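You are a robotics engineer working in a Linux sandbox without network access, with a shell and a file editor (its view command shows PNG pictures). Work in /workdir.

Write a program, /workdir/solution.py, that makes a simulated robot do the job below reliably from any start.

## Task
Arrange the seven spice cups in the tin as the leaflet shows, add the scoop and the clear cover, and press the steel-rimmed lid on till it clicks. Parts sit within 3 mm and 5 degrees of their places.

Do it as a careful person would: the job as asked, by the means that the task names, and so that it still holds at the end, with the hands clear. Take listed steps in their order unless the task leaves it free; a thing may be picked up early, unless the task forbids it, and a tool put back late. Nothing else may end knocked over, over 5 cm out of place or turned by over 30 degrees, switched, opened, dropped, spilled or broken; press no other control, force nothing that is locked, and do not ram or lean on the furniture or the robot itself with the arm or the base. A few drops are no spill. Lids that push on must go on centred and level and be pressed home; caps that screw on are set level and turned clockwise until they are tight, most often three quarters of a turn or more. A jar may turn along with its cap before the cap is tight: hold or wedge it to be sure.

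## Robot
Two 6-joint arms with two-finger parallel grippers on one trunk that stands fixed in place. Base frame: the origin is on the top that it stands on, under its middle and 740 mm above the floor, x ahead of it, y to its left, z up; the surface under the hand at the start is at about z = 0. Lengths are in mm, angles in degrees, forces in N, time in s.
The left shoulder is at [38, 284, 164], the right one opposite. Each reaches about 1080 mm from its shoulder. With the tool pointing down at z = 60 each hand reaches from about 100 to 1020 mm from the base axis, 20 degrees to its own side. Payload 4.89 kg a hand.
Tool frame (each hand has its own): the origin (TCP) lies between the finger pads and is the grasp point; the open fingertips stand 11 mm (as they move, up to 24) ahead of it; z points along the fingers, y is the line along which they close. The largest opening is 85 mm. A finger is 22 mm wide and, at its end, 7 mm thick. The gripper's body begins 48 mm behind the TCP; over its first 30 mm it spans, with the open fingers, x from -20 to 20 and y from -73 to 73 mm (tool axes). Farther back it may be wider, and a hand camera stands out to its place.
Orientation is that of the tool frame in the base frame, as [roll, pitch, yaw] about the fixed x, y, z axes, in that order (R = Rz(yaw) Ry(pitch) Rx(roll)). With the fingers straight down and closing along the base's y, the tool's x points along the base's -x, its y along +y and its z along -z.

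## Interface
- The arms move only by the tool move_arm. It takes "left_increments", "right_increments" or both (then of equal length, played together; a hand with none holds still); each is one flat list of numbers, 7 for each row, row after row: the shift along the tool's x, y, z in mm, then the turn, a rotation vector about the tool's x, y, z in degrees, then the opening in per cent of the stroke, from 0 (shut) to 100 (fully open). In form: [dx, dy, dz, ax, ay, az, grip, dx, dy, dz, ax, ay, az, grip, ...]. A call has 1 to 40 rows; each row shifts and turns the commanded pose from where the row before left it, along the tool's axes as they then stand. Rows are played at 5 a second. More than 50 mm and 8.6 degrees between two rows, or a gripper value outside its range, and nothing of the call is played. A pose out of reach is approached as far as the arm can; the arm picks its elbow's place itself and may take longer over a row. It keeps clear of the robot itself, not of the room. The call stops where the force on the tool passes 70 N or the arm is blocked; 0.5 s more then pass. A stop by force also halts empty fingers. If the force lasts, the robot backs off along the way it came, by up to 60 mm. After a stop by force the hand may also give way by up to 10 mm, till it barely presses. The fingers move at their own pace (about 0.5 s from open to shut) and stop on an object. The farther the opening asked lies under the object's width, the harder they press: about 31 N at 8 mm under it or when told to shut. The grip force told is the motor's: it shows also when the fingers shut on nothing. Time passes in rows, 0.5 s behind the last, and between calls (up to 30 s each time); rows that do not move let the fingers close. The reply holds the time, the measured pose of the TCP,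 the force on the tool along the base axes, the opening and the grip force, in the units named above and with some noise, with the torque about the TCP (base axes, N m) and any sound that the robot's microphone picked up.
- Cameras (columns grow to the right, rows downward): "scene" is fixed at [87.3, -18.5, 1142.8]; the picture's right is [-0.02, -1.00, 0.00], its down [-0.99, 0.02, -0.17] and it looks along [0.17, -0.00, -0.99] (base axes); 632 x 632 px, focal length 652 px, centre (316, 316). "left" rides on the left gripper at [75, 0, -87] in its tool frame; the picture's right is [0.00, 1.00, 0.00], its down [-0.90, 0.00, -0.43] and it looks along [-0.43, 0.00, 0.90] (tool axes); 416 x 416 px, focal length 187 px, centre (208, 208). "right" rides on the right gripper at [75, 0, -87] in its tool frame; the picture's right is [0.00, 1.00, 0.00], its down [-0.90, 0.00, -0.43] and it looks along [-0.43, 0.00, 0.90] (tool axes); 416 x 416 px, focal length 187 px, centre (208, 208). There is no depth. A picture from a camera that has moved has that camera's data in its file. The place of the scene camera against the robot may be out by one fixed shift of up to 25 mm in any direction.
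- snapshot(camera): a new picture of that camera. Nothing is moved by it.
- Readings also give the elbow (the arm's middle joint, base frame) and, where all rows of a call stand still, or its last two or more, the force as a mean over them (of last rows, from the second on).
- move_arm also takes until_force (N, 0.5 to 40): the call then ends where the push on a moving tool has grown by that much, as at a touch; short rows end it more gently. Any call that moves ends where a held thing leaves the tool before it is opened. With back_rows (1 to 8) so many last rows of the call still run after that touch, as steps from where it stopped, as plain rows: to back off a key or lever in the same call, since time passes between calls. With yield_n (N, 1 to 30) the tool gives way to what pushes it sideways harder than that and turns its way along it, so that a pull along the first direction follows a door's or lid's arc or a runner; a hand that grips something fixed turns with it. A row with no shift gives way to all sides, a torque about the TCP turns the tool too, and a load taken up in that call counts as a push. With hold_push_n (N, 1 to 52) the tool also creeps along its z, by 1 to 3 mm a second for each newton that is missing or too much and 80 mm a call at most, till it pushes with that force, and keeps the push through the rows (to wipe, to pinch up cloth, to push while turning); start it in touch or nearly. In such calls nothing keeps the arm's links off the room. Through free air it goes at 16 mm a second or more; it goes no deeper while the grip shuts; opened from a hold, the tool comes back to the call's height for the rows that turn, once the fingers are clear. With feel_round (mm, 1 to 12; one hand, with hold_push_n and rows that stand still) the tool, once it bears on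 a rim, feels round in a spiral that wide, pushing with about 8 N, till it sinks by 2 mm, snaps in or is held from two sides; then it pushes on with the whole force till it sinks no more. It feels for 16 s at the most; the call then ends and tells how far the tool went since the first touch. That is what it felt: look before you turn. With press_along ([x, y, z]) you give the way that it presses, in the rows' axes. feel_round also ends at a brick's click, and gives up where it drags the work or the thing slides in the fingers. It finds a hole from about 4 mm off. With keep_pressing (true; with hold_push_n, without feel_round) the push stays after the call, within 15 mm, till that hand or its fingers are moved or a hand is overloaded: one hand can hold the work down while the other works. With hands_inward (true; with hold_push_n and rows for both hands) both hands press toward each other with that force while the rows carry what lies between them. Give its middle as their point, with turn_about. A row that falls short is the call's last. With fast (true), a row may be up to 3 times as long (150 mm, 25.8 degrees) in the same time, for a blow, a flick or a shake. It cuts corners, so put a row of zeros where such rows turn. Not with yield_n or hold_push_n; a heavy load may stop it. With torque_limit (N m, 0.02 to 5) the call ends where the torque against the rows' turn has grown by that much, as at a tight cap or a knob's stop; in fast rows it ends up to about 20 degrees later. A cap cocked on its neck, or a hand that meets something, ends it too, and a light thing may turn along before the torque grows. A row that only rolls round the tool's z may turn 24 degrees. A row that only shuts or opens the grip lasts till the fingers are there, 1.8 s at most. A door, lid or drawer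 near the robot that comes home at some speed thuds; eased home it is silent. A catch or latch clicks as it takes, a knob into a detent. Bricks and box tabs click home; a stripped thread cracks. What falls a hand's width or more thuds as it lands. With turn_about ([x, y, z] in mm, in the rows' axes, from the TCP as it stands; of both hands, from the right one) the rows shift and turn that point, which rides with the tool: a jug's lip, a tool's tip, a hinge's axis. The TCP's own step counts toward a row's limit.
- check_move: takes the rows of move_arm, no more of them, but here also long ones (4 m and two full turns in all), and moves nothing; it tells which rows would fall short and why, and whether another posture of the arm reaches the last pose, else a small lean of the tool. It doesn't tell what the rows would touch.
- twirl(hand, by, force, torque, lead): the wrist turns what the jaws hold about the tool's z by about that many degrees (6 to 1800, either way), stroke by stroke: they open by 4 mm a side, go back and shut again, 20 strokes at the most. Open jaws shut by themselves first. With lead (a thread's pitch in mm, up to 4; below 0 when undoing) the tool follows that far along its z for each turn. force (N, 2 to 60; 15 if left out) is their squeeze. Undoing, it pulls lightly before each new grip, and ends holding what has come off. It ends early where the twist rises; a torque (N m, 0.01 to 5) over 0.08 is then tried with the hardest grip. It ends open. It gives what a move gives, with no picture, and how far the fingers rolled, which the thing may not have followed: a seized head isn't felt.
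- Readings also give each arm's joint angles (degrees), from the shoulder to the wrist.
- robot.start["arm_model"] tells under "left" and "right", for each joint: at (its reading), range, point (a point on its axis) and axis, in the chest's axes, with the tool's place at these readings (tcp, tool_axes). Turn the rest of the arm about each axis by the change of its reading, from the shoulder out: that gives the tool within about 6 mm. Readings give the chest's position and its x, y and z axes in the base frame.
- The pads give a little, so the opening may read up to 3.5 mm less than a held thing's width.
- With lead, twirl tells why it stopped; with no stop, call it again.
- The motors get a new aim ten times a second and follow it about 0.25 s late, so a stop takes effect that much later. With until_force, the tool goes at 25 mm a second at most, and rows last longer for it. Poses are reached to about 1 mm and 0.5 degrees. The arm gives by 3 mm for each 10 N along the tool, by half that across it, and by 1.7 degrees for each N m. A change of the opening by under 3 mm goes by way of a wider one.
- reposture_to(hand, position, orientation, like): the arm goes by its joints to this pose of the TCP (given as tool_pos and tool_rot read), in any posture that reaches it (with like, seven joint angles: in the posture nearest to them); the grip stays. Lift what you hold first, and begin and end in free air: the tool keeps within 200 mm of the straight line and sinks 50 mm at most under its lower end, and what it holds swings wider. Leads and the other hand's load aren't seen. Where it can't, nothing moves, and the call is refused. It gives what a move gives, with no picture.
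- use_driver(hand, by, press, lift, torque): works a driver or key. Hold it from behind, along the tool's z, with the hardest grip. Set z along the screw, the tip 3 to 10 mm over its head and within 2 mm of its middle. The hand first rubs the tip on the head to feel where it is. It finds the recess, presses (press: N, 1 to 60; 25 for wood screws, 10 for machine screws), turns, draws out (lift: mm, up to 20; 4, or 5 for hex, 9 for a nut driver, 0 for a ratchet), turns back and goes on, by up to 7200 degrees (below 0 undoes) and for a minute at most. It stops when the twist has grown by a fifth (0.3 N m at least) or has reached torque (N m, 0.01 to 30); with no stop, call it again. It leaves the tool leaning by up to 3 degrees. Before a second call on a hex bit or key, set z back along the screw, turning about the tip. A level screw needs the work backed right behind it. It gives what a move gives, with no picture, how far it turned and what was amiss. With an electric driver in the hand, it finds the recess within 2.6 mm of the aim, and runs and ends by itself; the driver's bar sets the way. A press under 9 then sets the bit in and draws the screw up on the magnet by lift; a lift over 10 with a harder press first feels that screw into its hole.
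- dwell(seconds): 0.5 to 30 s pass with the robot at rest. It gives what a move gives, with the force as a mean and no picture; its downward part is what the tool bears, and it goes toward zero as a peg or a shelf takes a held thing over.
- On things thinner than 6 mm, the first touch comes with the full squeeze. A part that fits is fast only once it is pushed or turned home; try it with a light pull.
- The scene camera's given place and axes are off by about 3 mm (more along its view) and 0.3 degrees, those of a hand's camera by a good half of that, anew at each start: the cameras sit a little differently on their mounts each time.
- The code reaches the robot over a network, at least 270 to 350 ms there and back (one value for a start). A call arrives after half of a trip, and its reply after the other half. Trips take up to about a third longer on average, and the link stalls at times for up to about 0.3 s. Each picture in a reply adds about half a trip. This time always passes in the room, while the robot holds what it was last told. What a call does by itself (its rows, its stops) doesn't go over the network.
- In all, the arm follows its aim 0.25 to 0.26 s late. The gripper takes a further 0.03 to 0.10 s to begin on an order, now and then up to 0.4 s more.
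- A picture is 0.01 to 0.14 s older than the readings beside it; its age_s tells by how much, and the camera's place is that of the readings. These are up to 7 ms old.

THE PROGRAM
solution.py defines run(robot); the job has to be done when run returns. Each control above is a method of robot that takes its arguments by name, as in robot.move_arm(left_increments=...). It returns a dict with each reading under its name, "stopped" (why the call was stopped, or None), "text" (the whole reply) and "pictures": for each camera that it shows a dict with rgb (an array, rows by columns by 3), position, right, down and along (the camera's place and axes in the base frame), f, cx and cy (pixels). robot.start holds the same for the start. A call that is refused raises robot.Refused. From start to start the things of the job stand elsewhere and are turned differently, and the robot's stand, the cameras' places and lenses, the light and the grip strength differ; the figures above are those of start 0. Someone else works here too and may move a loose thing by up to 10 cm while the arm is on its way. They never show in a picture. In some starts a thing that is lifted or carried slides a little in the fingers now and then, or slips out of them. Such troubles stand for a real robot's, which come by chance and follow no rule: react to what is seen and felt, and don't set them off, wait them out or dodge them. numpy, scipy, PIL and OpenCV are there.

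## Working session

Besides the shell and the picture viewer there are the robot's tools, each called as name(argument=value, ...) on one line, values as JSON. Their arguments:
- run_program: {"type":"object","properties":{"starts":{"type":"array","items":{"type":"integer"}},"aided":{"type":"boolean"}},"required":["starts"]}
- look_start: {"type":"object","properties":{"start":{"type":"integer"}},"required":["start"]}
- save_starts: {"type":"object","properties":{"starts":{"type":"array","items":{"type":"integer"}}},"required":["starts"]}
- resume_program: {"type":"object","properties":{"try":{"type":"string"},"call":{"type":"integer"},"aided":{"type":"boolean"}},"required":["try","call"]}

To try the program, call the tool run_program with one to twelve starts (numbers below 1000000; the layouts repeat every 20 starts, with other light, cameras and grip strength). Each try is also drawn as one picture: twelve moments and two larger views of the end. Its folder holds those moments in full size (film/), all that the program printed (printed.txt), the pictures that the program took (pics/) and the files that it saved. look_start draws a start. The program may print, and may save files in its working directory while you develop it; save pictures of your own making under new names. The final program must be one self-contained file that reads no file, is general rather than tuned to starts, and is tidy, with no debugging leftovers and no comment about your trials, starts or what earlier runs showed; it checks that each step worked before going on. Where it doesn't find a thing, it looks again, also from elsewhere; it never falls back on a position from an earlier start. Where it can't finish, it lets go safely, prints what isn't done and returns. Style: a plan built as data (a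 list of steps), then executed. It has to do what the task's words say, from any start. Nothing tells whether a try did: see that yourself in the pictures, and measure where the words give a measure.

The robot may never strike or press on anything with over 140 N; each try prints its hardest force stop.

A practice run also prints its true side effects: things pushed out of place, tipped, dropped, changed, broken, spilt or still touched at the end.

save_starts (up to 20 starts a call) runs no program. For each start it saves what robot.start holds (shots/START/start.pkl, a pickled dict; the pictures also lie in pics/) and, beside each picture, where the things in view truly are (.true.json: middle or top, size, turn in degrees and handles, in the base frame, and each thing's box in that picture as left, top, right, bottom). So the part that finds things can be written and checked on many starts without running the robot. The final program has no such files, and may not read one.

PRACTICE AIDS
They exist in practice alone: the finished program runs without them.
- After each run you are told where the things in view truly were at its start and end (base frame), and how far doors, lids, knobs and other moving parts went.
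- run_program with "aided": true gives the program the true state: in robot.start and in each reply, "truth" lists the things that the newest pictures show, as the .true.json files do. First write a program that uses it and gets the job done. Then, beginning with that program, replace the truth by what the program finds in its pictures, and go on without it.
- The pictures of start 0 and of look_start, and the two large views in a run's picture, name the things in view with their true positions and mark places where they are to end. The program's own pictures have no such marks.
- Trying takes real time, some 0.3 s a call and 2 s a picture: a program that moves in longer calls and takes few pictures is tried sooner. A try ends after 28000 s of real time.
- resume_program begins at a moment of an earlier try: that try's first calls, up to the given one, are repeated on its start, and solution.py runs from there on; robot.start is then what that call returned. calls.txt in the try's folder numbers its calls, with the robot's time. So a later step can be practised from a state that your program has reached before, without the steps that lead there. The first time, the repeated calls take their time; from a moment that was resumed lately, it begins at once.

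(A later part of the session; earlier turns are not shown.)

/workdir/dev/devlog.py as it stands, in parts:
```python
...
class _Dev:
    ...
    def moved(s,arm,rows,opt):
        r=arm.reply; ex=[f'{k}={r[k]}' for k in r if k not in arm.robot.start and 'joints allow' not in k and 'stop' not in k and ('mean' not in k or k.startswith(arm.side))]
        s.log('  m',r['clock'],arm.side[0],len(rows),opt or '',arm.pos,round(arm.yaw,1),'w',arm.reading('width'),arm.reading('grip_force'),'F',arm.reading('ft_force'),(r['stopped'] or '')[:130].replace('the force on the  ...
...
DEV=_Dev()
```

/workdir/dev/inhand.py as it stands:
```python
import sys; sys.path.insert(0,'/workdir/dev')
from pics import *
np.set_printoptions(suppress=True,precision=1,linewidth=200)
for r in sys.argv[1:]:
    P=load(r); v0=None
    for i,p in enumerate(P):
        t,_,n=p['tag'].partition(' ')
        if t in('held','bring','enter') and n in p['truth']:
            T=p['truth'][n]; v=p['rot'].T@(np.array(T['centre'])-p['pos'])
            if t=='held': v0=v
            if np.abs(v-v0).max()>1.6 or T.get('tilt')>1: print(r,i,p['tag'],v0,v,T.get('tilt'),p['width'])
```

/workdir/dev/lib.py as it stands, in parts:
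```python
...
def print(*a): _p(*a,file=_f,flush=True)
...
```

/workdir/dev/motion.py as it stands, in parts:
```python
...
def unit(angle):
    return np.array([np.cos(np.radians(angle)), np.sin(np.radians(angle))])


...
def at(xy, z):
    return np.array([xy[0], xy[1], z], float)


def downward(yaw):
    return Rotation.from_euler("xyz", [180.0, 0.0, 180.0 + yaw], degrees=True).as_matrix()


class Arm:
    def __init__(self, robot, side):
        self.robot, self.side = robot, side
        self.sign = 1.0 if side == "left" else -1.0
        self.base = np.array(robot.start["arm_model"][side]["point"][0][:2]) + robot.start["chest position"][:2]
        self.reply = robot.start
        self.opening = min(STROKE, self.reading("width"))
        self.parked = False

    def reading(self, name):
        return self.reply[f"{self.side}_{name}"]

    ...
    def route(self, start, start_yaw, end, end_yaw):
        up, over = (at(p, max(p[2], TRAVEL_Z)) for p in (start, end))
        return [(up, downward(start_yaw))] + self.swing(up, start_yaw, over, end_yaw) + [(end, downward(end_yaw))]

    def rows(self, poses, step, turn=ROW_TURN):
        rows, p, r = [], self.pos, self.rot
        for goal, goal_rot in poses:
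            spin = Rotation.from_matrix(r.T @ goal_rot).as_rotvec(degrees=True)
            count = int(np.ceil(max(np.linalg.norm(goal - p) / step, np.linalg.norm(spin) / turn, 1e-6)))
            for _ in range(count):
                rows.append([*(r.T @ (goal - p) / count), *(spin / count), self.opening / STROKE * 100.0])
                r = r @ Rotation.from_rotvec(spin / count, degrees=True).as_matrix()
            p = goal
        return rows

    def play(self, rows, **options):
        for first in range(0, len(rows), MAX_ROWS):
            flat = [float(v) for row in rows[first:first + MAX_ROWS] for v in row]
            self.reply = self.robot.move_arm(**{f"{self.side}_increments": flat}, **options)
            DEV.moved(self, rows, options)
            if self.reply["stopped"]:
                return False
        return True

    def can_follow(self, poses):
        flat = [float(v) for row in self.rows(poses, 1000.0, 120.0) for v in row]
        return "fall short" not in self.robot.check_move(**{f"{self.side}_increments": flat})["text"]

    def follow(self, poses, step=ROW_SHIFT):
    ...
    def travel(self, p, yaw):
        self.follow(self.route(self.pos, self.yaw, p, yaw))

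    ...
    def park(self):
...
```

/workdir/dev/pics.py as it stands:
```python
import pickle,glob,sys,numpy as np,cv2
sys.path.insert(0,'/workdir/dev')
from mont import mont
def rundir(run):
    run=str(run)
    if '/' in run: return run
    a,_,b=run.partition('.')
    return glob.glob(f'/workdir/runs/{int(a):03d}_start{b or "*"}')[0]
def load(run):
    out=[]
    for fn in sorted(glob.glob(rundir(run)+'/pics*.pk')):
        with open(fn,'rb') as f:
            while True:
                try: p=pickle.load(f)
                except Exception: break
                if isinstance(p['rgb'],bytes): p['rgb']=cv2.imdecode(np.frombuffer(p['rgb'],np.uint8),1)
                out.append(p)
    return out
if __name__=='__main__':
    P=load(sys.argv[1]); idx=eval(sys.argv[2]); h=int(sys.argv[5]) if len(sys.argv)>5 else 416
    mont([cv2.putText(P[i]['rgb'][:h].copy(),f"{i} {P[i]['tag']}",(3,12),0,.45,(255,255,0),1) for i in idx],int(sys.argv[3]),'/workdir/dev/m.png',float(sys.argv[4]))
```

run_program(starts=[2,14,22,34,19,20,25,27], aided=true)

```text
start 2: the program ran to its end; ended at 528 s after 309 calls; force stops 0; side effects: none; picture: runs/015_start2/film.png
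truly, at the start (base frame, mm): round spice tin middle [374.0, -4.0, 36.0], turned -93.0 degrees; salt cup middle [316.0, 262.0, 25.0], turned -141.0 degrees; turmeric cup middle [66.0, 223.0, 21.0], turned -62.0 degrees; mustard seed cup middle [449.0, 354.0, 25.0], turned 90.0 degrees; chilli cup middle [169.0, 78.0, 21.0], turned 32.0 degrees; fennel cup middle [271.0, 354.0, 25.0], turned 90.0 degrees; cumin cup middle [432.0, 212.0, 25.0], turned 168.0 degrees; sesame cup middle [360.0, 354.0, 25.0], turned 90.0 degrees; spice scoop middle [566.0, 359.0, 8.0], turned -4.0 degrees; clear inner cover middle [290.0, -255.0, 15.0], turned 92.0 degrees; steel-rimmed lid middle [498.0, -249.0, 23.0], turned 92.0 degrees; spice tin leaflet middle [664.0, 100.0, 133.0], turned -91.0 degrees; yellow dishcloth middle [490.0, 556.0, 18.0]; long maroon tray middle [398.0, -252.0, 7.0], turned -88.0 degrees; square blue tray middle [360.0, 265.0, 7.0], turned -90.0 degrees; red checked cloth middle [302.0, 570.0, 24.0]
truly, at the end (base frame, mm): round spice tin middle [376.0, -5.0, 36.0], turned -92.0 degrees; salt cup middle [375.0, -6.0, 25.0], turned -158.0 degrees; turmeric cup middle [374.0, -66.0, 25.0], turned -74.0 degrees; mustard seed cup middle [428.0, -34.0, 25.0], turned 51.0 degrees; chilli cup middle [428.0, 26.0, 25.0], turned -7.0 degrees; fennel cup middle [375.0, 55.0, 25.0], turned 111.0 degrees; cumin cup middle [323.0, 23.0, 25.0], turned 128.0 degrees; sesame cup middle [324.0, -35.0, 25.0], turned 79.0 degrees; spice scoop middle [376.0, -5.0, 36.0], turned -90.0 degrees; clear inner cover middle [375.0, -6.0, 57.0], turned 92.0 degrees; steel-rimmed lid middle [376.0, -5.0, 79.0], turned 91.0 degrees; long maroon tray middle [398.0, -252.0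, 7.0], turned -88.0 degrees; spice tin leaflet middle [664.0, 100.0, 133.0], turned -91.0 degrees; square blue tray middle [360.0, 265.0, 7.0], turned -90.0 degrees
SETBACK cup ('sesame', -150) the left hand stopped on its way
snap at 22

start 14: the program ran to its end; ended at 477 s after 321 calls; force stops 0; side effects: none; picture: runs/015_start14/film.png
truly, at the start (base frame, mm): round spice tin middle [401.0, -2.0, 36.0], turned 167.0 degrees; salt cup middle [449.0, 176.0, 25.0], turned 90.0 degrees; turmeric cup middle [243.0, 42.0, 21.0], turned 82.0 degrees; mustard seed cup middle [449.0, 354.0, 25.0], turned 90.0 degrees; chilli cup middle [271.0, 176.0, 25.0], turned 90.0 degrees; fennel cup middle [271.0, 354.0, 25.0], turned 90.0 degrees; cumin cup middle [449.0, 265.0, 25.0], turned 90.0 degrees; sesame cup middle [132.0, 212.0, 21.0], turned 90.0 degrees; spice scoop middle [174.0, 66.0, 8.0], turned -90.0 degrees; clear inner cover middle [303.0, -247.0, 15.0], turned 92.0 degrees; steel-rimmed lid middle [511.0, -241.0, 23.0], turned 92.0 degrees; spice tin leaflet middle [655.0, 106.0, 133.0], turned -91.0 degrees; square blue tray middle [360.0, 265.0, 7.0], turned -90.0 degrees; stone mortar middle [700.0, -440.0, 45.0], turned -90.0 degrees; long maroon tray middle [411.0, -244.0, 7.0], turned -88.0 degrees; yellow dishcloth middle [490.0, 556.0, 18.0]
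truly, at the end (base frame, mm): round spice tin middle [398.0, -5.0, 36.0], turned 165.0 degrees; salt cup middle [398.0, -4.0, 25.0], turned 72.0 degrees; turmeric cup middle [398.0, -63.0, 25.0], turned 70.0 degrees; mustard seed cup middle [450.0, -34.0, 25.0], turned 49.0 degrees; chilli cup middle [450.0, 26.0, 25.0], turned 48.0 degrees; fennel cup middle [399.0, 56.0, 25.0], turned 108.0 degrees; cumin cup middle [347.0, 26.0, 25.0], turned -13.0 degrees; sesame cup middle [346.0, -33.0, 25.0], turned 52.0 degrees; spice scoop middle [397.0, -5.0, 36.0], turned -90.0 degrees; clear inner cover middle [399.0, -4.0, 57.0], turned 93.0 degrees; steel-rimmed lid middle [398.0, -5.0, 79.0], turned 91.0 degrees; spice tin leaflet middle [655.0, 106.0, 133.0], turned -91.0 degrees; long maroon tray middle [411.0, -244.0, 7.0], turned -88.0 degrees; square blue tray middle [360.0, 265.0, 7.0], turned -90.0 degrees
snap at 22

start 22: the program ran to its end; ended at 528 s after 327 calls; force stops 0; side effects: none; picture: runs/015_start22/film.png
truly, at the start (base frame, mm): round spice tin middle [374.0, -4.0, 36.0], turned -93.0 degrees; salt cup middle [316.0, 262.0, 25.0], turned -141.0 degrees; turmeric cup middle [66.0, 223.0, 21.0], turned -62.0 degrees; mustard seed cup middle [449.0, 354.0, 25.0], turned 90.0 degrees; chilli cup middle [169.0, 78.0, 21.0], turned 32.0 degrees; fennel cup middle [271.0, 354.0, 25.0], turned 90.0 degrees; cumin cup middle [432.0, 212.0, 25.0], turned 168.0 degrees; sesame cup middle [360.0, 354.0, 25.0], turned 90.0 degrees; spice scoop middle [566.0, 359.0, 8.0], turned -4.0 degrees; clear inner cover middle [290.0, -255.0, 15.0], turned 92.0 degrees; steel-rimmed lid middle [498.0, -249.0, 23.0], turned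 92.0 degrees; spice tin leaflet middle [664.0, 100.0, 133.0], turned -91.0 degrees; yellow dishcloth middle [490.0, 556.0, 18.0]; square blue tray middle [360.0, 265.0, 7.0], turned -90.0 degrees; long maroon tray middle [398.0, -252.0, 7.0], turned -88.0 degrees; red checked cloth middle [302.0, 570.0, 24.0]
truly, at the end (base frame, mm): round spice tin middle [376.0, -5.0, 36.0], turned -92.0 degrees; salt cup middle [373.0, -4.0, 25.0], turned -151.0 degrees; turmeric cup middle [375.0, -65.0, 25.0], turned -75.0 degrees; mustard seed cup middle [429.0, -36.0, 25.0], turned 52.0 degrees; chilli cup middle [428.0, 26.0, 25.0], turned -9.0 degrees; fennel cup middle [376.0, 55.0, 25.0], turned 116.0 degrees; cumin cup middle [323.0, 24.0, 25.0], turned 128.0 degrees; sesame cup middle [324.0, -35.0, 25.0], turned 80.0 degrees; spice scoop middle [371.0, -2.0, 36.0], turned -84.0 degrees; clear inner cover middle [375.0, -4.0, 57.0], turned 92.0 degrees; steel-rimmed lid middle [376.0, -5.0, 79.0], turned 91.0 degrees; long maroon tray middle [398.0, -252.0, 7.0], turned -88.0 degrees; spice tin leaflet middle [664.0, 100.0, 133.0], turned -91.0 degrees; square blue tray middle [360.0, 265.0, 7.0], turned -90.0 degrees
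snap at 22

start 34: the program ran to its end; ended at 482 s after 321 calls; force stops 0; side effects: none; picture: runs/015_start34/film.png
truly, at the start (base frame, mm): round spice tin middle [401.0, -2.0, 36.0], turned 167.0 degrees; salt cup middle [449.0, 176.0, 25.0], turned 90.0 degrees; turmeric cup middle [243.0, 42.0, 21.0], turned 82.0 degrees; mustard seed cup middle [449.0, 354.0, 25.0], turned 90.0 degrees; chilli cup middle [271.0, 176.0, 25.0], turned 90.0 degrees; fennel cup middle [271.0, 354.0, 25.0], turned 90.0 degrees; cumin cup middle [449.0, 265.0, 25.0], turned 90.0 degrees; sesame cup middle [132.0, 212.0, 21.0], turned 90.0 degrees; spice scoop middle [174.0, 66.0, 8.0], turned -90.0 degrees; clear inner cover middle [303.0, -247.0, 15.0], turned 92.0 degrees; steel-rimmed lid middle [511.0, -241.0, 23.0], turned 92.0 degrees; long maroon tray middle [411.0, -244.0, 7.0], turned -88.0 degrees; yellow dishcloth middle [490.0, 556.0, 18.0]; spice tin leaflet middle [655.0, 106.0, 133.0], turned -91.0 degrees; stone mortar middle [700.0, -440.0, 45.0], turned -90.0 degrees
truly, at the end (base frame, mm): round spice tin middle [401.0, -3.0, 36.0], turned 167.0 degrees; salt cup middle [401.0, -3.0, 25.0], turned 76.0 degrees; turmeric cup middle [400.0, -62.0, 25.0], turned 64.0 degrees; mustard seed cup middle [452.0, -32.0, 25.0], turned 49.0 degrees; chilli cup middle [452.0, 28.0, 25.0], turned 48.0 degrees; fennel cup middle [400.0, 57.0, 25.0], turned 109.0 degrees; cumin cup middle [348.0, 28.0, 25.0], turned -11.0 degrees; sesame cup middle [349.0, -33.0, 25.0], turned 51.0 degrees; spice scoop middle [401.0, -2.0, 36.0], turned -90.0 degrees; clear inner cover middle [401.0, -3.0, 57.0], turned 92.0 degrees; steel-rimmed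 lid middle [401.0, -3.0, 79.0], turned 91.0 degrees; spice tin leaflet middle [655.0, 106.0, 133.0], turned -91.0 degrees; long maroon tray middle [411.0, -244.0, 7.0], turned -88.0 degrees; square blue tray middle [360.0, 265.0, 7.0], turned -90.0 degrees
snap at 22

start 19: the program ran to its end; ended at 478 s after 310 calls; force stops 0; side effects: none; picture: runs/015_start19/film.png
truly, at the start (base frame, mm): round spice tin middle [391.0, -53.0, 36.0], turned -93.0 degrees; salt cup middle [449.0, 126.0, 25.0], turned 90.0 degrees; turmeric cup middle [159.0, -81.0, 21.0], turned 124.0 degrees; mustard seed cup middle [449.0, 304.0, 25.0], turned 90.0 degrees; chilli cup middle [271.0, 126.0, 25.0], turned 90.0 degrees; fennel cup middle [217.0, 24.0, 21.0], turned -112.0 degrees; cumin cup middle [137.0, 139.0, 21.0], turned -118.0 degrees; sesame cup middle [360.0, 304.0, 25.0], turned 90.0 degrees; spice scoop middle [450.0, 396.0, 8.0], turned 81.0 degrees; clear inner cover middle [298.0, -289.0, 15.0], turned 91.0 degrees; steel-rimmed lid middle [505.0, -286.0, 23.0], turned 91.0 degrees; spice tin leaflet middle [625.0, 72.0, 133.0], turned -94.0 degrees; square blue tray middle [360.0, 215.0, 7.0], turned -90.0 degrees; yellow dishcloth middle [490.0, 506.0, 18.0]; long maroon tray middle [406.0, -287.0, 7.0], turned -89.0 degrees; red checked cloth middle [302.0, 520.0, 24.0]
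truly, at the end (base frame, mm): round spice tin middle [390.0, -53.0, 36.0], turned -93.0 degrees; salt cup middle [391.0, -53.0, 25.0], turned 75.0 degrees; turmeric cup middle [391.0, -114.0, 25.0], turned 109.0 degrees; mustard seed cup middle [443.0, -83.0, 25.0], turned 49.0 degrees; chilli cup middle [441.0, -22.0, 25.0], turned 50.0 degrees; fennel cup middle [390.0, 8.0, 25.0], turned -94.0 degrees; cumin cup middle [338.0, -23.0, 25.0], turned 144.0 degrees; sesame cup middle [339.0, -83.0, 25.0], turned 52.0 degrees; spice scoop middle [390.0, -52.0, 36.0], turned -90.0 degrees; clear inner cover middle [390.0, -53.0, 57.0], turned 91.0 degrees; steel-rimmed lid middle [390.0, -53.0, 79.0], turned 91.0 degrees; spice tin leaflet middle [625.0, 72.0, 133.0], turned -94.0 degrees; long maroon tray middle [406.0, -287.0, 7.0], turned -89.0 degrees; square blue tray middle [360.0, 215.0, 7.0], turned -90.0 degrees
snap at 22

start 20: the program ran to its end; ended at 536 s after 336 calls; force stops 0; side effects: none; picture: runs/015_start20/film.png
truly, at the start (base frame, mm): round spice tin middle [335.0, -88.0, 36.0], turned -3.0 degrees; salt cup middle [449.0, 76.0, 25.0], turned 90.0 degrees; turmeric cup middle [153.0, 104.0, 21.0], turned 135.0 degrees; mustard seed cup middle [449.0, 254.0, 25.0], turned 90.0 degrees; chilli cup middle [271.0, 76.0, 25.0], turned 90.0 degrees; fennel cup middle [343.0, 169.0, 25.0], turned 38.0 degrees; cumin cup middle [449.0, 165.0, 25.0], turned 90.0 degrees; sesame cup middle [360.0, 254.0, 25.0], turned 90.0 degrees; spice scoop middle [168.0, 290.0, 8.0], turned -73.0 degrees; clear inner cover middle [289.0, -355.0, 15.0], turned 87.0 degrees; steel-rimmed lid middle [497.0, -367.0, 23.0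], turned 87.0 degrees; yellow dishcloth middle [490.0, 456.0, 18.0]; spice tin leaflet middle [635.0, 33.0, 133.0], turned -89.0 degrees; stone mortar middle [700.0, -540.0, 45.0], turned -90.0 degrees; long maroon tray middle [397.0, -361.0, 7.0], turned -93.0 degrees; square blue tray middle [360.0, 165.0, 7.0], turned -90.0 degrees
truly, at the end (base frame, mm): round spice tin middle [402.0, -76.0, 36.0], turned -1.0 degrees; salt cup middle [401.0, -76.0, 25.0], turned 107.0 degrees; turmeric cup middle [403.0, -135.0, 25.0], turned 151.0 degrees; mustard seed cup middle [454.0, -102.0, 25.0], turned -36.0 degrees; chilli cup middle [453.0, -45.0, 25.0], turned 48.0 degrees; fennel cup middle [399.0, -16.0, 25.0], turned 58.0 degrees; cumin cup middle [350.0, -46.0, 25.0], turned -9.0 degrees; sesame cup middle [349.0, -106.0, 25.0], turned 58.0 degrees; spice scoop middle [403.0, -73.0, 36.0], turned -89.0 degrees; clear inner cover middle [402.0, -76.0, 57.0], turned 87.0 degrees; steel-rimmed lid middle [402.0, -76.0, 79.0], turned 83.0 degrees; spice tin leaflet middle [635.0, 33.0, 133.0], turned -89.0 degrees; square blue tray middle [360.0, 165.0, 7.0], turned -90.0 degrees; long maroon tray middle [397.0, -361.0, 7.0], turned -93.0 degrees
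SETBACK cup ('mustard seed', -30) the right hand stopped on its way
snap at 22

start 25: the program ran to its end; ended at 504 s after 315 calls; force stops 0; side effects: none; picture: runs/015_start25/film.png
truly, at the start (base frame, mm): round spice tin middle [375.0, 41.0, 36.0], turned -92.0 degrees; salt cup middle [449.0, 226.0, 25.0], turned 90.0 degrees; turmeric cup middle [161.0, 11.0, 21.0], turned -92.0 degrees; mustard seed cup middle [449.0, 404.0, 25.0], turned 90.0 degrees; chilli cup middle [344.0, 281.0, 25.0], turned -12.0 degrees; fennel cup middle [271.0, 404.0, 25.0], turned 90.0 degrees; cumin cup middle [449.0, 315.0, 25.0], turned 90.0 degrees; sesame cup middle [360.0, 404.0, 25.0], turned 90.0 degrees; spice scoop middle [141.0, 161.0, 8.0], turned 131.0 degrees; clear inner cover middle [298.0, -197.0, 15.0], turned 90.0 degrees; steel-rimmed lid middle [506.0, -197.0, 23.0], turned 90.0 degrees; spice tin leaflet middle [638.0, 195.0, 133.0], turned -90.0 degrees; yellow dishcloth middle [490.0, 606.0, 18.0]; square blue tray middle [360.0, 315.0, 7.0], turned -90.0 degrees; long maroon tray middle [406.0, -197.0, 7.0], turned -90.0 degrees; stone mortar middle [700.0, -390.0, 45.0], turned -90.0 degrees
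truly, at the end (base frame, mm): round spice tin middle [372.0, 37.0, 36.0], turned -92.0 degrees; salt cup middle [374.0, 38.0, 25.0], turned 74.0 degrees; turmeric cup middle [374.0, -23.0, 25.0], turned -106.0 degrees; mustard seed cup middle [425.0, 7.0, 25.0], turned 48.0 degrees; chilli cup middle [426.0, 66.0, 25.0], turned 5.0 degrees; fennel cup middle [371.0, 97.0, 25.0], turned -9.0 degrees; cumin cup middle [320.0, 66.0, 25.0], turned -11.0 degrees; sesame cup middle [322.0, 7.0, 25.0], turned 80.0 degrees; spice scoop middle [373.0, 40.0, 36.0], turned -90.0 degrees; clear inner cover middle [371.0, 35.0, 57.0], turned 90.0 degrees; steel-rimmed lid middle [372.0, 37.0, 79.0], turned 90.0 degrees; long maroon tray middle [406.0, -197.0, 7.0], turned -90.0 degrees; spice tin leaflet middle [638.0, 195.0, 133.0], turned -90.0 degrees; square blue tray middle [360.0, 315.0, 7.0], turned -90.0 degrees
snap at 22

start 27: the program ran to its end; ended at 513 s after 338 calls; force stops 0; side effects: none; picture: runs/015_start27/film.png
truly, at the start (base frame, mm): round spice tin middle [358.0, -127.0, 36.0], turned -88.0 degrees; salt cup middle [449.0, 76.0, 25.0], turned 90.0 degrees; turmeric cup middle [145.0, 72.0, 21.0], turned 51.0 degrees; mustard seed cup middle [449.0, 254.0, 25.0], turned 90.0 degrees; chilli cup middle [148.0, -168.0, 21.0], turned 42.0 degrees; fennel cup middle [271.0, 254.0, 25.0], turned 90.0 degrees; cumin cup middle [449.0, 165.0, 25.0], turned 90.0 degrees; sesame cup middle [115.0, 194.0, 21.0], turned -116.0 degrees; spice scoop middle [305.0, 91.0, 12.0], turned -143.0 degrees; clear inner cover middle [292.0, -355.0, 15.0], turned 88.0 degrees; steel-rimmed lid middle [500.0, -361.0, 23.0], turned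 88.0 degrees; spice tin leaflet middle [633.0, 42.0, 133.0], turned -97.0 degrees; long maroon tray middle [400.0, -358.0, 7.0], turned -92.0 degrees; stone mortar middle [700.0, -540.0, 45.0], turned -90.0 degrees; square blue tray middle [360.0, 165.0, 7.0], turned -90.0 degrees; lid middle [690.0, -690.0, 126.0], turned -90.0 degrees
truly, at the end (base frame, mm): round spice tin middle [357.0, -129.0, 36.0], turned -89.0 degrees; salt cup middle [356.0, -128.0, 25.0], turned 102.0 degrees; turmeric cup middle [357.0, -189.0, 25.0], turned 30.0 degrees; mustard seed cup middle [409.0, -158.0, 25.0], turned 44.0 degrees; chilli cup middle [410.0, -99.0, 25.0], turned 124.0 degrees; fennel cup middle [357.0, -70.0, 25.0], turned 108.0 degrees; cumin cup middle [305.0, -99.0, 25.0], turned -10.0 degrees; sesame cup middle [304.0, -159.0, 25.0], turned 173.0 degrees; spice scoop middle [358.0, -126.0, 36.0], turned -90.0 degrees; clear inner cover middle [356.0, -128.0, 57.0], turned 88.0 degrees; steel-rimmed lid middle [357.0, -129.0, 79.0], turned 88.0 degrees; long maroon tray middle [400.0, -358.0, 7.0], turned -92.0 degrees; spice tin leaflet middle [633.0, 42.0, 133.0], turned -97.0 degrees; square blue tray middle [360.0, 165.0, 7.0], turned -90.0 degrees
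snap at 22
```

```bash
cd /workdir; sed -i "s/('held','bring','enter')/('gripped','held','bring','enter','low')/; s/if t=='held': v0=v/if t=='gripped' or t=='held' and 'cup' not in n: v0=v/" dev/inhand.py; python3 dev/inhand.py 15.{2,14,22,34,19,20,25,27}; for r in runs/015_start*; do echo == $r $(grep 'pic.*find' $r/log.txt | awk '{print $4}' | uniq -c | awk '$1>1'); done; grep -B8 -A3 SETBACK runs/015_start2/log.txt | cut -c1-220;  grep -B22 -A24 SETBACK runs/015_start20/log.txt | cut -c1-220; grep -A28 'find spice scoop' runs/015_start22/log.txt | cut -c1-200
```

```text
15.14 85 bring clear inner cover [ 0.1 -0.3 20.5] [-0.7  0.2 25.3] 0 19.0
15.14 86 enter clear inner cover [ 0.1 -0.3 20.5] [-0.5 -0.3 25.7] 0 19.0
15.22 43 bring fennel cup [ 0.1 26.7 27.6] [-1.  26.1 34.4] 0 4.8
15.22 44 enter fennel cup [ 0.1 26.7 27.6] [-0.5 25.9 33.6] 0 4.8
15.22 45 low fennel cup [ 0.1 26.7 27.6] [-0.5 26.9 34.1] 1 4.8
15.22 78 held spice scoop [10.5 -0.6 29.8] [10.5 -0.6 29.8] 4 6.9
15.22 79 bring spice scoop [10.5 -0.6 29.8] [11.   0.7 30.2] 7 6.9
15.22 80 enter spice scoop [10.5 -0.6 29.8] [10.1  0.2 31.1] 7 6.9
15.22 81 low spice scoop [10.5 -0.6 29.8] [10.9  0.3 30.7] 6 6.9
15.19 31 bring cumin cup [  0.4 -26.   28.8] [  1.1 -26.6  31.1] 0 4.7
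15.19 32 enter cumin cup [  0.4 -26.   28.8] [  0.9 -26.3  30.7] 1 4.7
15.19 33 low cumin cup [  0.4 -26.   28.8] [  1.4 -26.2  32.3] 0 4.7
15.20 61 bring mustard seed cup [-0.5 26.9 28.7] [-0.2 26.7 31.9] 0 4.7
15.20 62 enter mustard seed cup [-0.5 26.9 28.7] [-1.  26.2 31.9] 0 4.7
15.20 63 low mustard seed cup [-0.5 26.9 28.7] [-0.7 26.3 32.6] 0 4.7
15.20 98 bring steel-rimmed lid [ 0.3 -0.3 29.4] [ 0.9  0.2 32.9] 0 27.4
15.20 99 enter steel-rimmed lid [ 0.3 -0.3 29.4] [ 1.1  0.1 33.6] 1 27.4
15.25 45 low fennel cup [ -0.2 -26.3  39.8] [  0.9 -26.4  31.1] 1 4.9
15.27 15 bring salt cup [ 0.8 26.1 29.8] [ 0.8 26.2 34.1] 0 4.8
15.27 16 enter salt cup [ 0.8 26.1 29.8] [ 0.9 26.3 34.4] 1 4.8
15.27 17 low salt cup [ 0.8 26.1 29.8] [ 1.  26.4 34.1] 1 4.8
15.27 22 held sesame cup [  0.6 -26.   28.5] [  0.8 -26.8  32.3] 1 5.2
15.27 23 bring sesame cup [  0.6 -26.   28.5] [  1.1 -26.8  32.4] 0 5.2
15.27 24 enter sesame cup [  0.6 -26.   28.5] [  0.6 -27.3  32.5] 0 5.2
15.27 25 low sesame cup [  0.6 -26.   28.5] [  1.5 -26.9  31.6] 0 5.2
== runs/015_start14
== runs/015_start19
== runs/015_start2 2 sesame
== runs/015_start20 2 mustard
== runs/015_start22 2 turmeric
== runs/015_start25
== runs/015_start27 2 cumin
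== runs/015_start34 2 turmeric
  m 126.8 l 5  [348.6 375.4  79.5] 30.1 w 19.9 0.1 F [-0.1, 0.5, 0.1] 
  m 127.8 l 1  [346.3 376.3  80.4] 29.5 w 19.9 0.2 F [0.6, -0.8, -0.9] 
  pic 24 over sesame cup
  m 131.0 l 9 {'until_force': 4} [347.1 375.6  54.3] 29.6 w 19.9 0.0 F [1.4, -0.1, -0.5] 
  m 132.5 l 2  [347.  375.6  54.2] 29.6 w 4.7 33.0 F [0.9, -0.5, 0.4]  left_mean force=[0.18, 0.12, -0.17]
    T sesame cup [360.0, 353.0, 25.0] 89.0 0
  pic 25 gripped sesame cup
  m 135.4 l 6  [346.4 376.1 114.7] 29.6 w 0.0 29.0 F [0.0, -0.5, 0.4] stopped in row 6 (left hand): the held thing left the tool; the commanded pose is now the measured one
SETBACK cup ('sesame', -150) the left hand stopped on its way
    T sesame cup [351.0, 370.0, 25.0] 87.0 0
  pic 26 setback
  m 138.4 l 8  [344.8 375.3 260.8] 29.6 w 20.1 0.1 F [0.3, 0.0, -0.2] 
    T chilli cup [451.0, -43.0, 28.0] 47.0 0
    T fennel cup [397.0, -14.0, 25.0] 57.0 0
  pic 49 low chilli cup
  m 240.5 r 9 {'until_force': 3} [460.5 -68.3  55.2] 19.8 w 4.9 36.6 F [0.1, 0.0, 1.0] stopped in row 5 (right hand): TOUCH's lin
  m 241.7 r 2  [460.4 -68.2  55.1] 19.8 w 10.0 0.1 F [-0.8, 0.9, -0.1]  right_mean force=[0.02, -0.04, 0.39]
  m 244.0 r 7  [460.6 -68.6  80.1] 19.8 w 10.0 0.1 F [-0.3, 0.2, 0.6] 
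  m 245.7 r 4  [461.8 -68.3 119.6] 19.8 w 10.0 0.1 F [0.0, 0.4, -0.2] 
    T chilli cup [451.0, -44.0, 25.0] 47.0 0
  pic 50 placed chilli cup
RESULT chilli cup [ 0. -1.] 0 [4.0, 46.0]
  m 250.3 r 14  [468.  243.7 123.7] 60.2 w 19.9 0.0 F [-0.1, 0.4, -0.3] 
  pic 51 find mustard seed cup
  m 252.7 r 5  [474.3 239.5  81.9] 60.1 w 19.9 0.1 F [-0.2, 0.2, 0.3] 
  m 253.8 r 1  [471.5 241.1  80.8] 60.1 w 19.9 0.0 F [0.8, -0.6, 0.7] 
  pic 52 over mustard seed cup
  m 257.1 r 9 {'until_force': 4} [471.7 241.2  52.9] 60.1 w 19.9 0.1 F [-0.5, -0.2, 0.4] 
  m 258.5 r 2  [471.6 241.2  53. ] 59.6 w 4.7 37.1 F [1.0, -0.5, 0.3]  right_mean force=[0.27, -0.18, 0.27]
  pic 53 gripped mustard seed cup
  m 261.2 r 6  [470.4 239.5 111.8] 59.6 w 4.7 37.7 F [0.0, 0.4, -0.4] 
    T mustard seed cup [448.0, 253.0, 84.0] 90.0 0
  pic 54 held mustard seed cup
  m 264.3 r 21  [480.8 137.  159.3] 33.8 w 0.1 32.2 F [-0.4, -0.2, -0.3] stopped in row 9 (right hand): the held thing left the tool; the commanded pose is now the measured one
SETBACK cup ('mustard seed', -30) the right hand stopped on its way
    T mustard seed cup [452.0, 197.0, 25.0] 68.0 0
  pic 55 setback
  m 266.9 r 6  [480.5 138.  260.8] 33.8 w 19.7 0.0 F [0.0, 0.0, 0.1] 
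  pic 56 setback
  m 270.3 r 8  [475.1 183.5 125.9] 60.1 w 19.7 0.0 F [0.8, -0.6, 0.1] 
  pic 57 find mustard seed cup
  m 272.8 r 5  [473.6 183.9  78.1] 60.0 w 19.7 0.0 F [0.4, -0.3, -0.1] 
  pic 58 over mustard seed cup
  m 276.0 r 9 {'until_force': 4} [475.1 184.1  53.9] 60.0 w 19.7 0.0 F [0.9, 0.1, -0.4] 
  m 277.5 r 2  [475.  184.1  53.7] 60.0 w 4.7 36.8 F [-0.8, -0.1, 0.2]  right_mean force=[-0.17, -0.45, 0.11]
    T mustard seed cup [452.0, 198.0, 25.0] 64.0 0
  pic 59 gripped mustard seed cup
  m 280.2 r 6  [475.1 183.3 114.5] 60.0 w 4.7 37.7 F [-0.5, -1.0, -0.9] 
    T mustard seed cup [453.0, 197.0, 86.0] 64.0 0
  pic 60 held mustard seed cup
  m 285.8 r 21  [ 434.7 -123.1  135. ] -40.0 w 4.7 37.0 F [-0.6, 0.3, 0.8] 
    T mustard seed cup [452.0, -103.0, 103.0] -36.0 0
  pic 61 bring mustard seed cup
  m 288.1 r 4  [ 433.8 -122.1  100.5] -40.0 w 4.7 37.9 F [0.3, 0.4, -0.5] 
  m 289.2 r 1  [ 433.8 -123.2  100.7] -40.0 w 4.7 37.2 F [-0.7, 0.0, -0.7] 
  m 290.2 r 1  [ 434.6 -122.4  101.9] -39.9 w 4.7 37.5 F [-0.5, 0.6, -0.1] 
  m 291.3 r 1  [ 434.6 -122.4  100.6] -40.3 w 4.7 37.3 F [-1.2, 0.9, -1.1] 
  m 292.4 r 1  [ 433.2 -123.5  101.7] -39.9 w 4.7 37.1 F [0.1, 0.1, -0.4] 
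    T mustard seed cup [451.0, -104.0, 70.0] -36.0 0
  pic 76 find spice scoop
  m 426.4 l 6  [575.3 355.9  54.7] -4.1 w 20.1 0.1 F [0.1, -0.6, -0.6] 
  m 427.5 l 1  [577.7 358.1  56.3] -4.0 w 20.1 0.1 F [0.8, 0.4, -0.1] 
  m 428.5 l 1  [577.  358.5  55.4] -4.1 w 20.1 0.1 F [0.3, 0.4, -0.6] 
  pic 77 over spice scoop
  m 431.2 l 7 {'until_force': 4} [577.  357.1  35.7] -4.1 w 20.1 0.1 F [0.5, 0.4, 0.4] 
  m 432.6 l 2  [576.9 357.1  35.7] -4.1 w 7.0 32.8 F [0.1, 0.0, -0.6]  left_mean force=[0.11, 0.02, 0.32]
  m 434.9 l 7  [577.6 357.9 106.8] -4.1 w 6.9 32.8 F [0.6, -0.2, -0.6] 
    T spice scoop [567.0, 358.0, 77.0] -4.0 4
  pic 78 held spice scoop
  m 439.2 l 15  [374.2 -13.1 122.2] -89.8 w 6.9 32.8 F [-0.3, 0.3, -0.2] 
    T spice scoop [375.0, -2.0, 92.0] -90.0 7
  pic 79 bring spice scoop
  m 441.3 l 4  [374.6 -18.3  86.4] -90.2 w 6.9 32.5 F [0.1, 0.8, 0.7] 
  m 442.3 l 1  [376.7 -14.8  86.4] -89.7 w 6.9 32.8 F [0.9, -0.3, 0.1] 
  m 443.3 l 1  [374.8 -15.   86.1] -90.2 w 6.9 33.2 F [0.3, 0.0, -0.6] 
    T spice scoop [375.0, -5.0, 55.0] -90.0 7
  pic 80 enter spice scoop
  m 445.8 l 6 {'until_force': 2.5} [374.6 -14.6  69.8] -90.2 w 6.9 32.7 F [0.4, 0.6, 0.0] 
  m 446.9 l 1  [374.7 -15.   68.7] -90.2 w 6.9 32.7 F [-0.8, -1.2, 2.7] 
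    T spice scoop [375.0, -4.0, 38.0] -90.0 6
  pic 81 low spice scoop
  m 448.8 l 8 {'until_force': 2.5} [375.1 -15.8  67.5] -90.2 w 0.1 23.4 F [0.1, -1.0, 2.9] stopped in row 4 (left hand): TOUCH's line
  m 450.4 l 2  [375.9 -15.4  69.2] -90.2 w 12.3 0.0 F [-0.7, -0.7, 8.0]  left_mean force=[-0.18, -0.58, 6.27]
  m 452.3 l 5  [375.5 -14.8  81.7] -90.2 w 12.3 0.1 F [-0.4, 0.3, 1.1] 
  m 453.5 l 2  [373.6 -15.  102.2] -90.2 w 12.3 0.1 F [0.6, -0.2, 0.0] 
    T salt cup [372.0, -4.0, 25.0] -151.0 0
    T cumin cup [322.0, 25.0, 25.0] 128.0 0
    T sesame cup [323.0, -35.0, 25.0] 80.0 0
```

```bash
cd /workdir && cat > dev/probe8.py <<'E'
def run(robot):
    a=Arm(robot,'right'); a.opening=0
    a.travel(at((330,-120),200),0)
    def go(rows,tag,**o):
        p,r=a.pos,a.rot; a.play([list(x)+[0]*(6-len(x))+[0] for x in rows],**o)
        want=r@np.sum([list(x)[:3] for x in rows],0)
        print(tag.ljust(8),(a.pos-P0).round(1),'err',(a.pos-p-want).round(1),np.round(a.reading('tool_rot'),1))
    P0=a.pos
    for k in range(3): go([(0,0,0)],'zero')
    for k in range(4): go([(0,0,5)]*2,'down'); go([(0,0,-5)]*2,'up')
    for k in range(3): go([(0,0,5)]*2+[(0,0,0)]*3,'down+'); go([(0,0,-5)]*2+[(0,0,0)]*3,'up+')
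    for k in range(3): go([(0,0,3)]*10,'downF',until_force=4); go([(0,0,-10)]*3,'up30')
    for k in range(6): go([(.5,0,0)],'x.5')
    for k in range(6): go([(-.5,0,0)],'-x.5')
    for k in range(4): go([(0,0,.2)],'z.2')
    for k in range(4): go([(0,0,1)],'z1')
E
cat dev/devlog.py dev/motion.py dev/probe8.py > solution.py
```

```text
(no output)
```

run_program(starts=[0], aided=true)

```text
start 0: the program ran to its end; ended at 62 s after 44 calls; force stops 0; side effects: none; picture: runs/016_start0/film.png
truly, at the start (base frame, mm): round spice tin middle [335.0, -88.0, 36.0], turned -3.0 degrees; salt cup middle [449.0, 76.0, 25.0], turned 90.0 degrees; turmeric cup middle [153.0, 104.0, 21.0], turned 135.0 degrees; mustard seed cup middle [449.0, 254.0, 25.0], turned 90.0 degrees; chilli cup middle [271.0, 76.0, 25.0], turned 90.0 degrees; fennel cup middle [343.0, 169.0, 25.0], turned 38.0 degrees; cumin cup middle [449.0, 165.0, 25.0], turned 90.0 degrees; sesame cup middle [360.0, 254.0, 25.0], turned 90.0 degrees; spice scoop middle [168.0, 290.0, 8.0], turned -73.0 degrees; clear inner cover middle [289.0, -355.0, 15.0], turned 87.0 degrees; steel-rimmed lid middle [497.0, -367.0, 23.0], turned 87.0 degrees; spice tin leaflet middle [635.0, 33.0, 133.0], turned -89.0 degrees; square blue tray middle [360.0, 165.0, 7.0], turned -90.0 degrees; long maroon tray middle [397.0, -361.0, 7.0], turned -93.0 degrees; yellow dishcloth middle [490.0, 456.0, 18.0]
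truly, at the end (base frame, mm): round spice tin middle [335.0, -88.0, 36.0], turned -3.0 degrees; salt cup middle [449.0, 76.0, 25.0], turned 90.0 degrees; turmeric cup middle [153.0, 104.0, 21.0], turned 135.0 degrees; mustard seed cup middle [449.0, 254.0, 25.0], turned 90.0 degrees; chilli cup middle [271.0, 76.0, 25.0], turned 90.0 degrees; fennel cup middle [343.0, 169.0, 25.0], turned 38.0 degrees; cumin cup middle [449.0, 165.0, 25.0], turned 90.0 degrees; sesame cup middle [360.0, 254.0, 25.0], turned 90.0 degrees; spice scoop middle [168.0, 290.0, 8.0], turned -73.0 degrees; clear inner cover middle [289.0, -355.0, 15.0], turned 87.0 degrees; steel-rimmed lid middle [497.0, -367.0, 23.0], turned 87.0 degrees; long maroon tray middle [397.0, -361.0, 7.0], turned -93.0 degrees; spice tin leaflet middle [635.0, 33.0, 133.0], turned -89.0 degrees; square blue tray middle [360.0, 165.0, 7.0], turned -90.0 degrees; yellow dishcloth middle [490.0, 456.0, 18.0]
 [  0.5  -0.1 -10.2] err [ 0.4  0.2 -0.8] [-179.8    0.1  179.9]
up       [ 0.5 -0.1 -0.2] err [ 0. -0.  0.] [-179.8    0.2 -180. ]
down     [ -0.1  -0.1 -10.3] err [-0.6  0.  -0.1] [-179.8    0.1 -180. ]
up       [0.  0.5 0.3] err [0.1 0.6 0.6] [-179.8    0.2 -180. ]
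down+    [-0.1  0.4 -8.7] err [-0.1 -0.1  1. ] [-179.8    0.1 -180. ]
up+      [ 0.   0.3 -0.1] err [ 0.1 -0.1 -1.4] [-179.8    0.1 -180. ]
down+    [ -0.3   0.2 -10. ] err [-0.3 -0.1  0.1] [-179.8    0.1 -180. ]
up+      [-0.4 -0.9 -0.3] err [-0.1 -1.1 -0.3] [-179.8    0.1 -180. ]
down+    [-0.1 -0.2 -9.9] err [0.3 0.7 0.4] [-179.8    0.1  179.9]
up+      [-0.3 -0.1  0.2] err [-0.2  0.1  0.1] [-179.8    0.1 -180. ]
downF    [ -0.2  -0.1 -29.8] err [ 0.   0.1 -0. ] [-179.8    0.1 -180. ]
up30     [-0.4  0.1  0.2] err [-0.1  0.1  0. ] [-179.8    0.2  179.9]
downF    [  0.3  -0.9 -30.2] err [ 0.6 -0.9 -0.4] [-179.8    0.1 -180. ]
up30     [0.4 0.2 0.3] err [0.2 1.  0.5] [-179.8    0.2 -180. ]
downF    [  0.5   0.  -29.8] err [-0.  -0.1 -0.1] [-179.8    0.1 -180. ]
up30     [0.3 0.9 0.6] err [-0.1  0.8  0.4] [-179.8    0.2 -180. ]
x.5      [ 0.3  0.8 -0.8] err [ 0.5 -0.1 -1.4] [-179.8    0.1 -180. ]
x.5      [-0.8  0.8 -0.8] err [-0.6  0.   0. ] [-179.8    0.2 -180. ]
x.5      [-1.5  0.7 -0.5] err [-0.2 -0.1  0.3] [-179.8    0.2 -180. ]
x.5      [-1.5  0.7 -0.6] err [ 0.5  0.  -0.1] [-179.8    0.1 -180. ]
x.5      [-2.6  0.8 -0.8] err [-0.6  0.1 -0.2] [-179.8    0.2 -180. ]
x.5      [-2.6  0.8 -0.8] err [0.5 0.  0. ] [-179.8    0.1 -180. ]
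-x.5     [-2.6  0.8 -0.8] err [-0.5 -0.  -0. ] [-179.8    0.1 -180. ]
-x.5     [-2.4 -0.2  0.1] err [-0.3 -1.   0.9] [-179.8    0.1  179.9]
-x.5     [-1.6 -0.3  0.4] err [ 0.3 -0.1  0.3] [-179.8    0.1 -180. ]
-x.5     [-0.5 -0.2  0.2] err [ 0.6  0.1 -0.2] [-179.8    0.1 -180. ]
-x.5     [-0.5 -0.2  0.3] err [-0.5 -0.   0.1] [-179.8    0.1 -180. ]
-x.5     [0.4 0.  0. ] err [ 0.4  0.2 -0.3] [-179.8    0.1 -180. ]
z.2      [0.4 0.  0.1] err [-0.   0.   0.3] [-179.8    0.1 -180. ]
z.2      [ 0.5  0.  -0.9] err [ 0.1  0.  -0.8] [-179.8    0.1 -180. ]
z.2      [ 0.5  0.  -0.9] err [-0.   0.   0.2] [-179.8    0.1 -180. ]
z.2      [ 0.5  0.  -0.9] err [-0.   0.   0.2] [-179.8    0.1 -180. ]
z1       [ 0.4 -0.3 -2. ] err [-0.1 -0.3 -0.1] [-179.8    0.1 -180. ]
z1       [ 0.4  0.8 -3. ] err [-0.   1.1 -0. ] [-179.8    0.1 -180. ]
z1       [ 0.4  0.8 -3.9] err [-0.   0.   0.1] [-179.8    0.1 -180. ]
z1       [ 0.4  0.8 -5.2] err [-0.   0.  -0.3] [-179.8    0.1 -180. ]
```

```bash
cd /workdir && python3 - <<'E'
s=open('dev/motion.py').read()
s=s.replace("""        self.parked = False

    def reading""","""        self.aim, self.aim_rot = self.pos, self.rot
        self.parked = False

    def reading""")
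s=s.replace("rows, p, r = [], self.pos, self.rot","rows, p, r = [], self.aim, self.aim_rot")
s=s.replace("""            DEV.moved(self, rows, options)
            if self.reply["stopped"]:
                return False
        return True
""","""            DEV.moved(self, rows, options)
            if self.reply["stopped"]:
                self.aim = self.pos
                return False
        for row in rows:
            self.aim = self.aim + self.aim_rot @ row[:3]
            self.aim_rot = self.aim_rot @ Rotation.from_rotvec(row[3:6], degrees=True).as_matrix()
        return True
""")
open('dev/motion.py','w').write(s)
E
cat > dev/probe9.py <<'E'
def run(robot):
    T={t['name']:t for t in robot.start['truth']}
    a=Arm(robot,'right'); l=Arm(robot,'left'); a.opening=0; l.park()
    def err(): return (a.pos-a.aim).round(1),Rotation.from_matrix(a.aim_rot.T@a.rot).as_rotvec(degrees=True).round(1)
    for x,y,z,yaw in [(450,-330,260,0),(480,-70,130,60),(420,250,120,40),(300,310,160,120),(170,200,130,30),(230,0,130,-80),(300,-220,130,0)]:
        a.travel(at((x,y),z),yaw); print(*err(),end=' | ')
    def chk(poses):
        flat=[float(v) for row in a.rows(poses,1000.,120.) for v in row]
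        t=robot.check_move(right_increments=flat)['text']
        return t[:330] if 'fall short' in t else 'ok'
    print()
    if T['round spice tin']['centre'][0]>200:
        c=np.array(T['spice scoop']['centre'][:2])
        for yaw in(105,-75):
            p=at(c+11*unit(105),35); print(yaw,chk(a.route(a.aim,a.yaw,p,yaw)))
        p=at(c+11*unit(105),35); print('direct',chk([(at(p+[150,-100,0],130),downward(105)),(at(p,130),downward(105)),(p,downward(105))]))
        print(chk(a.route(a.aim,a.yaw,p,105)+a.route(p,105,at((324,48),64),-90)))
    else:
        p=at((296,-451),35); q=at((159,-205),70)
        for y in range(0,360,30):
            print(y,chk(a.route(a.aim,a.yaw,p,y))[:150],'|',chk(a.route(a.aim,a.yaw,q,y))[:150])
E
cat dev/devlog.py dev/motion.py dev/probe9.py > solution.py
```

```text
(no output)
```

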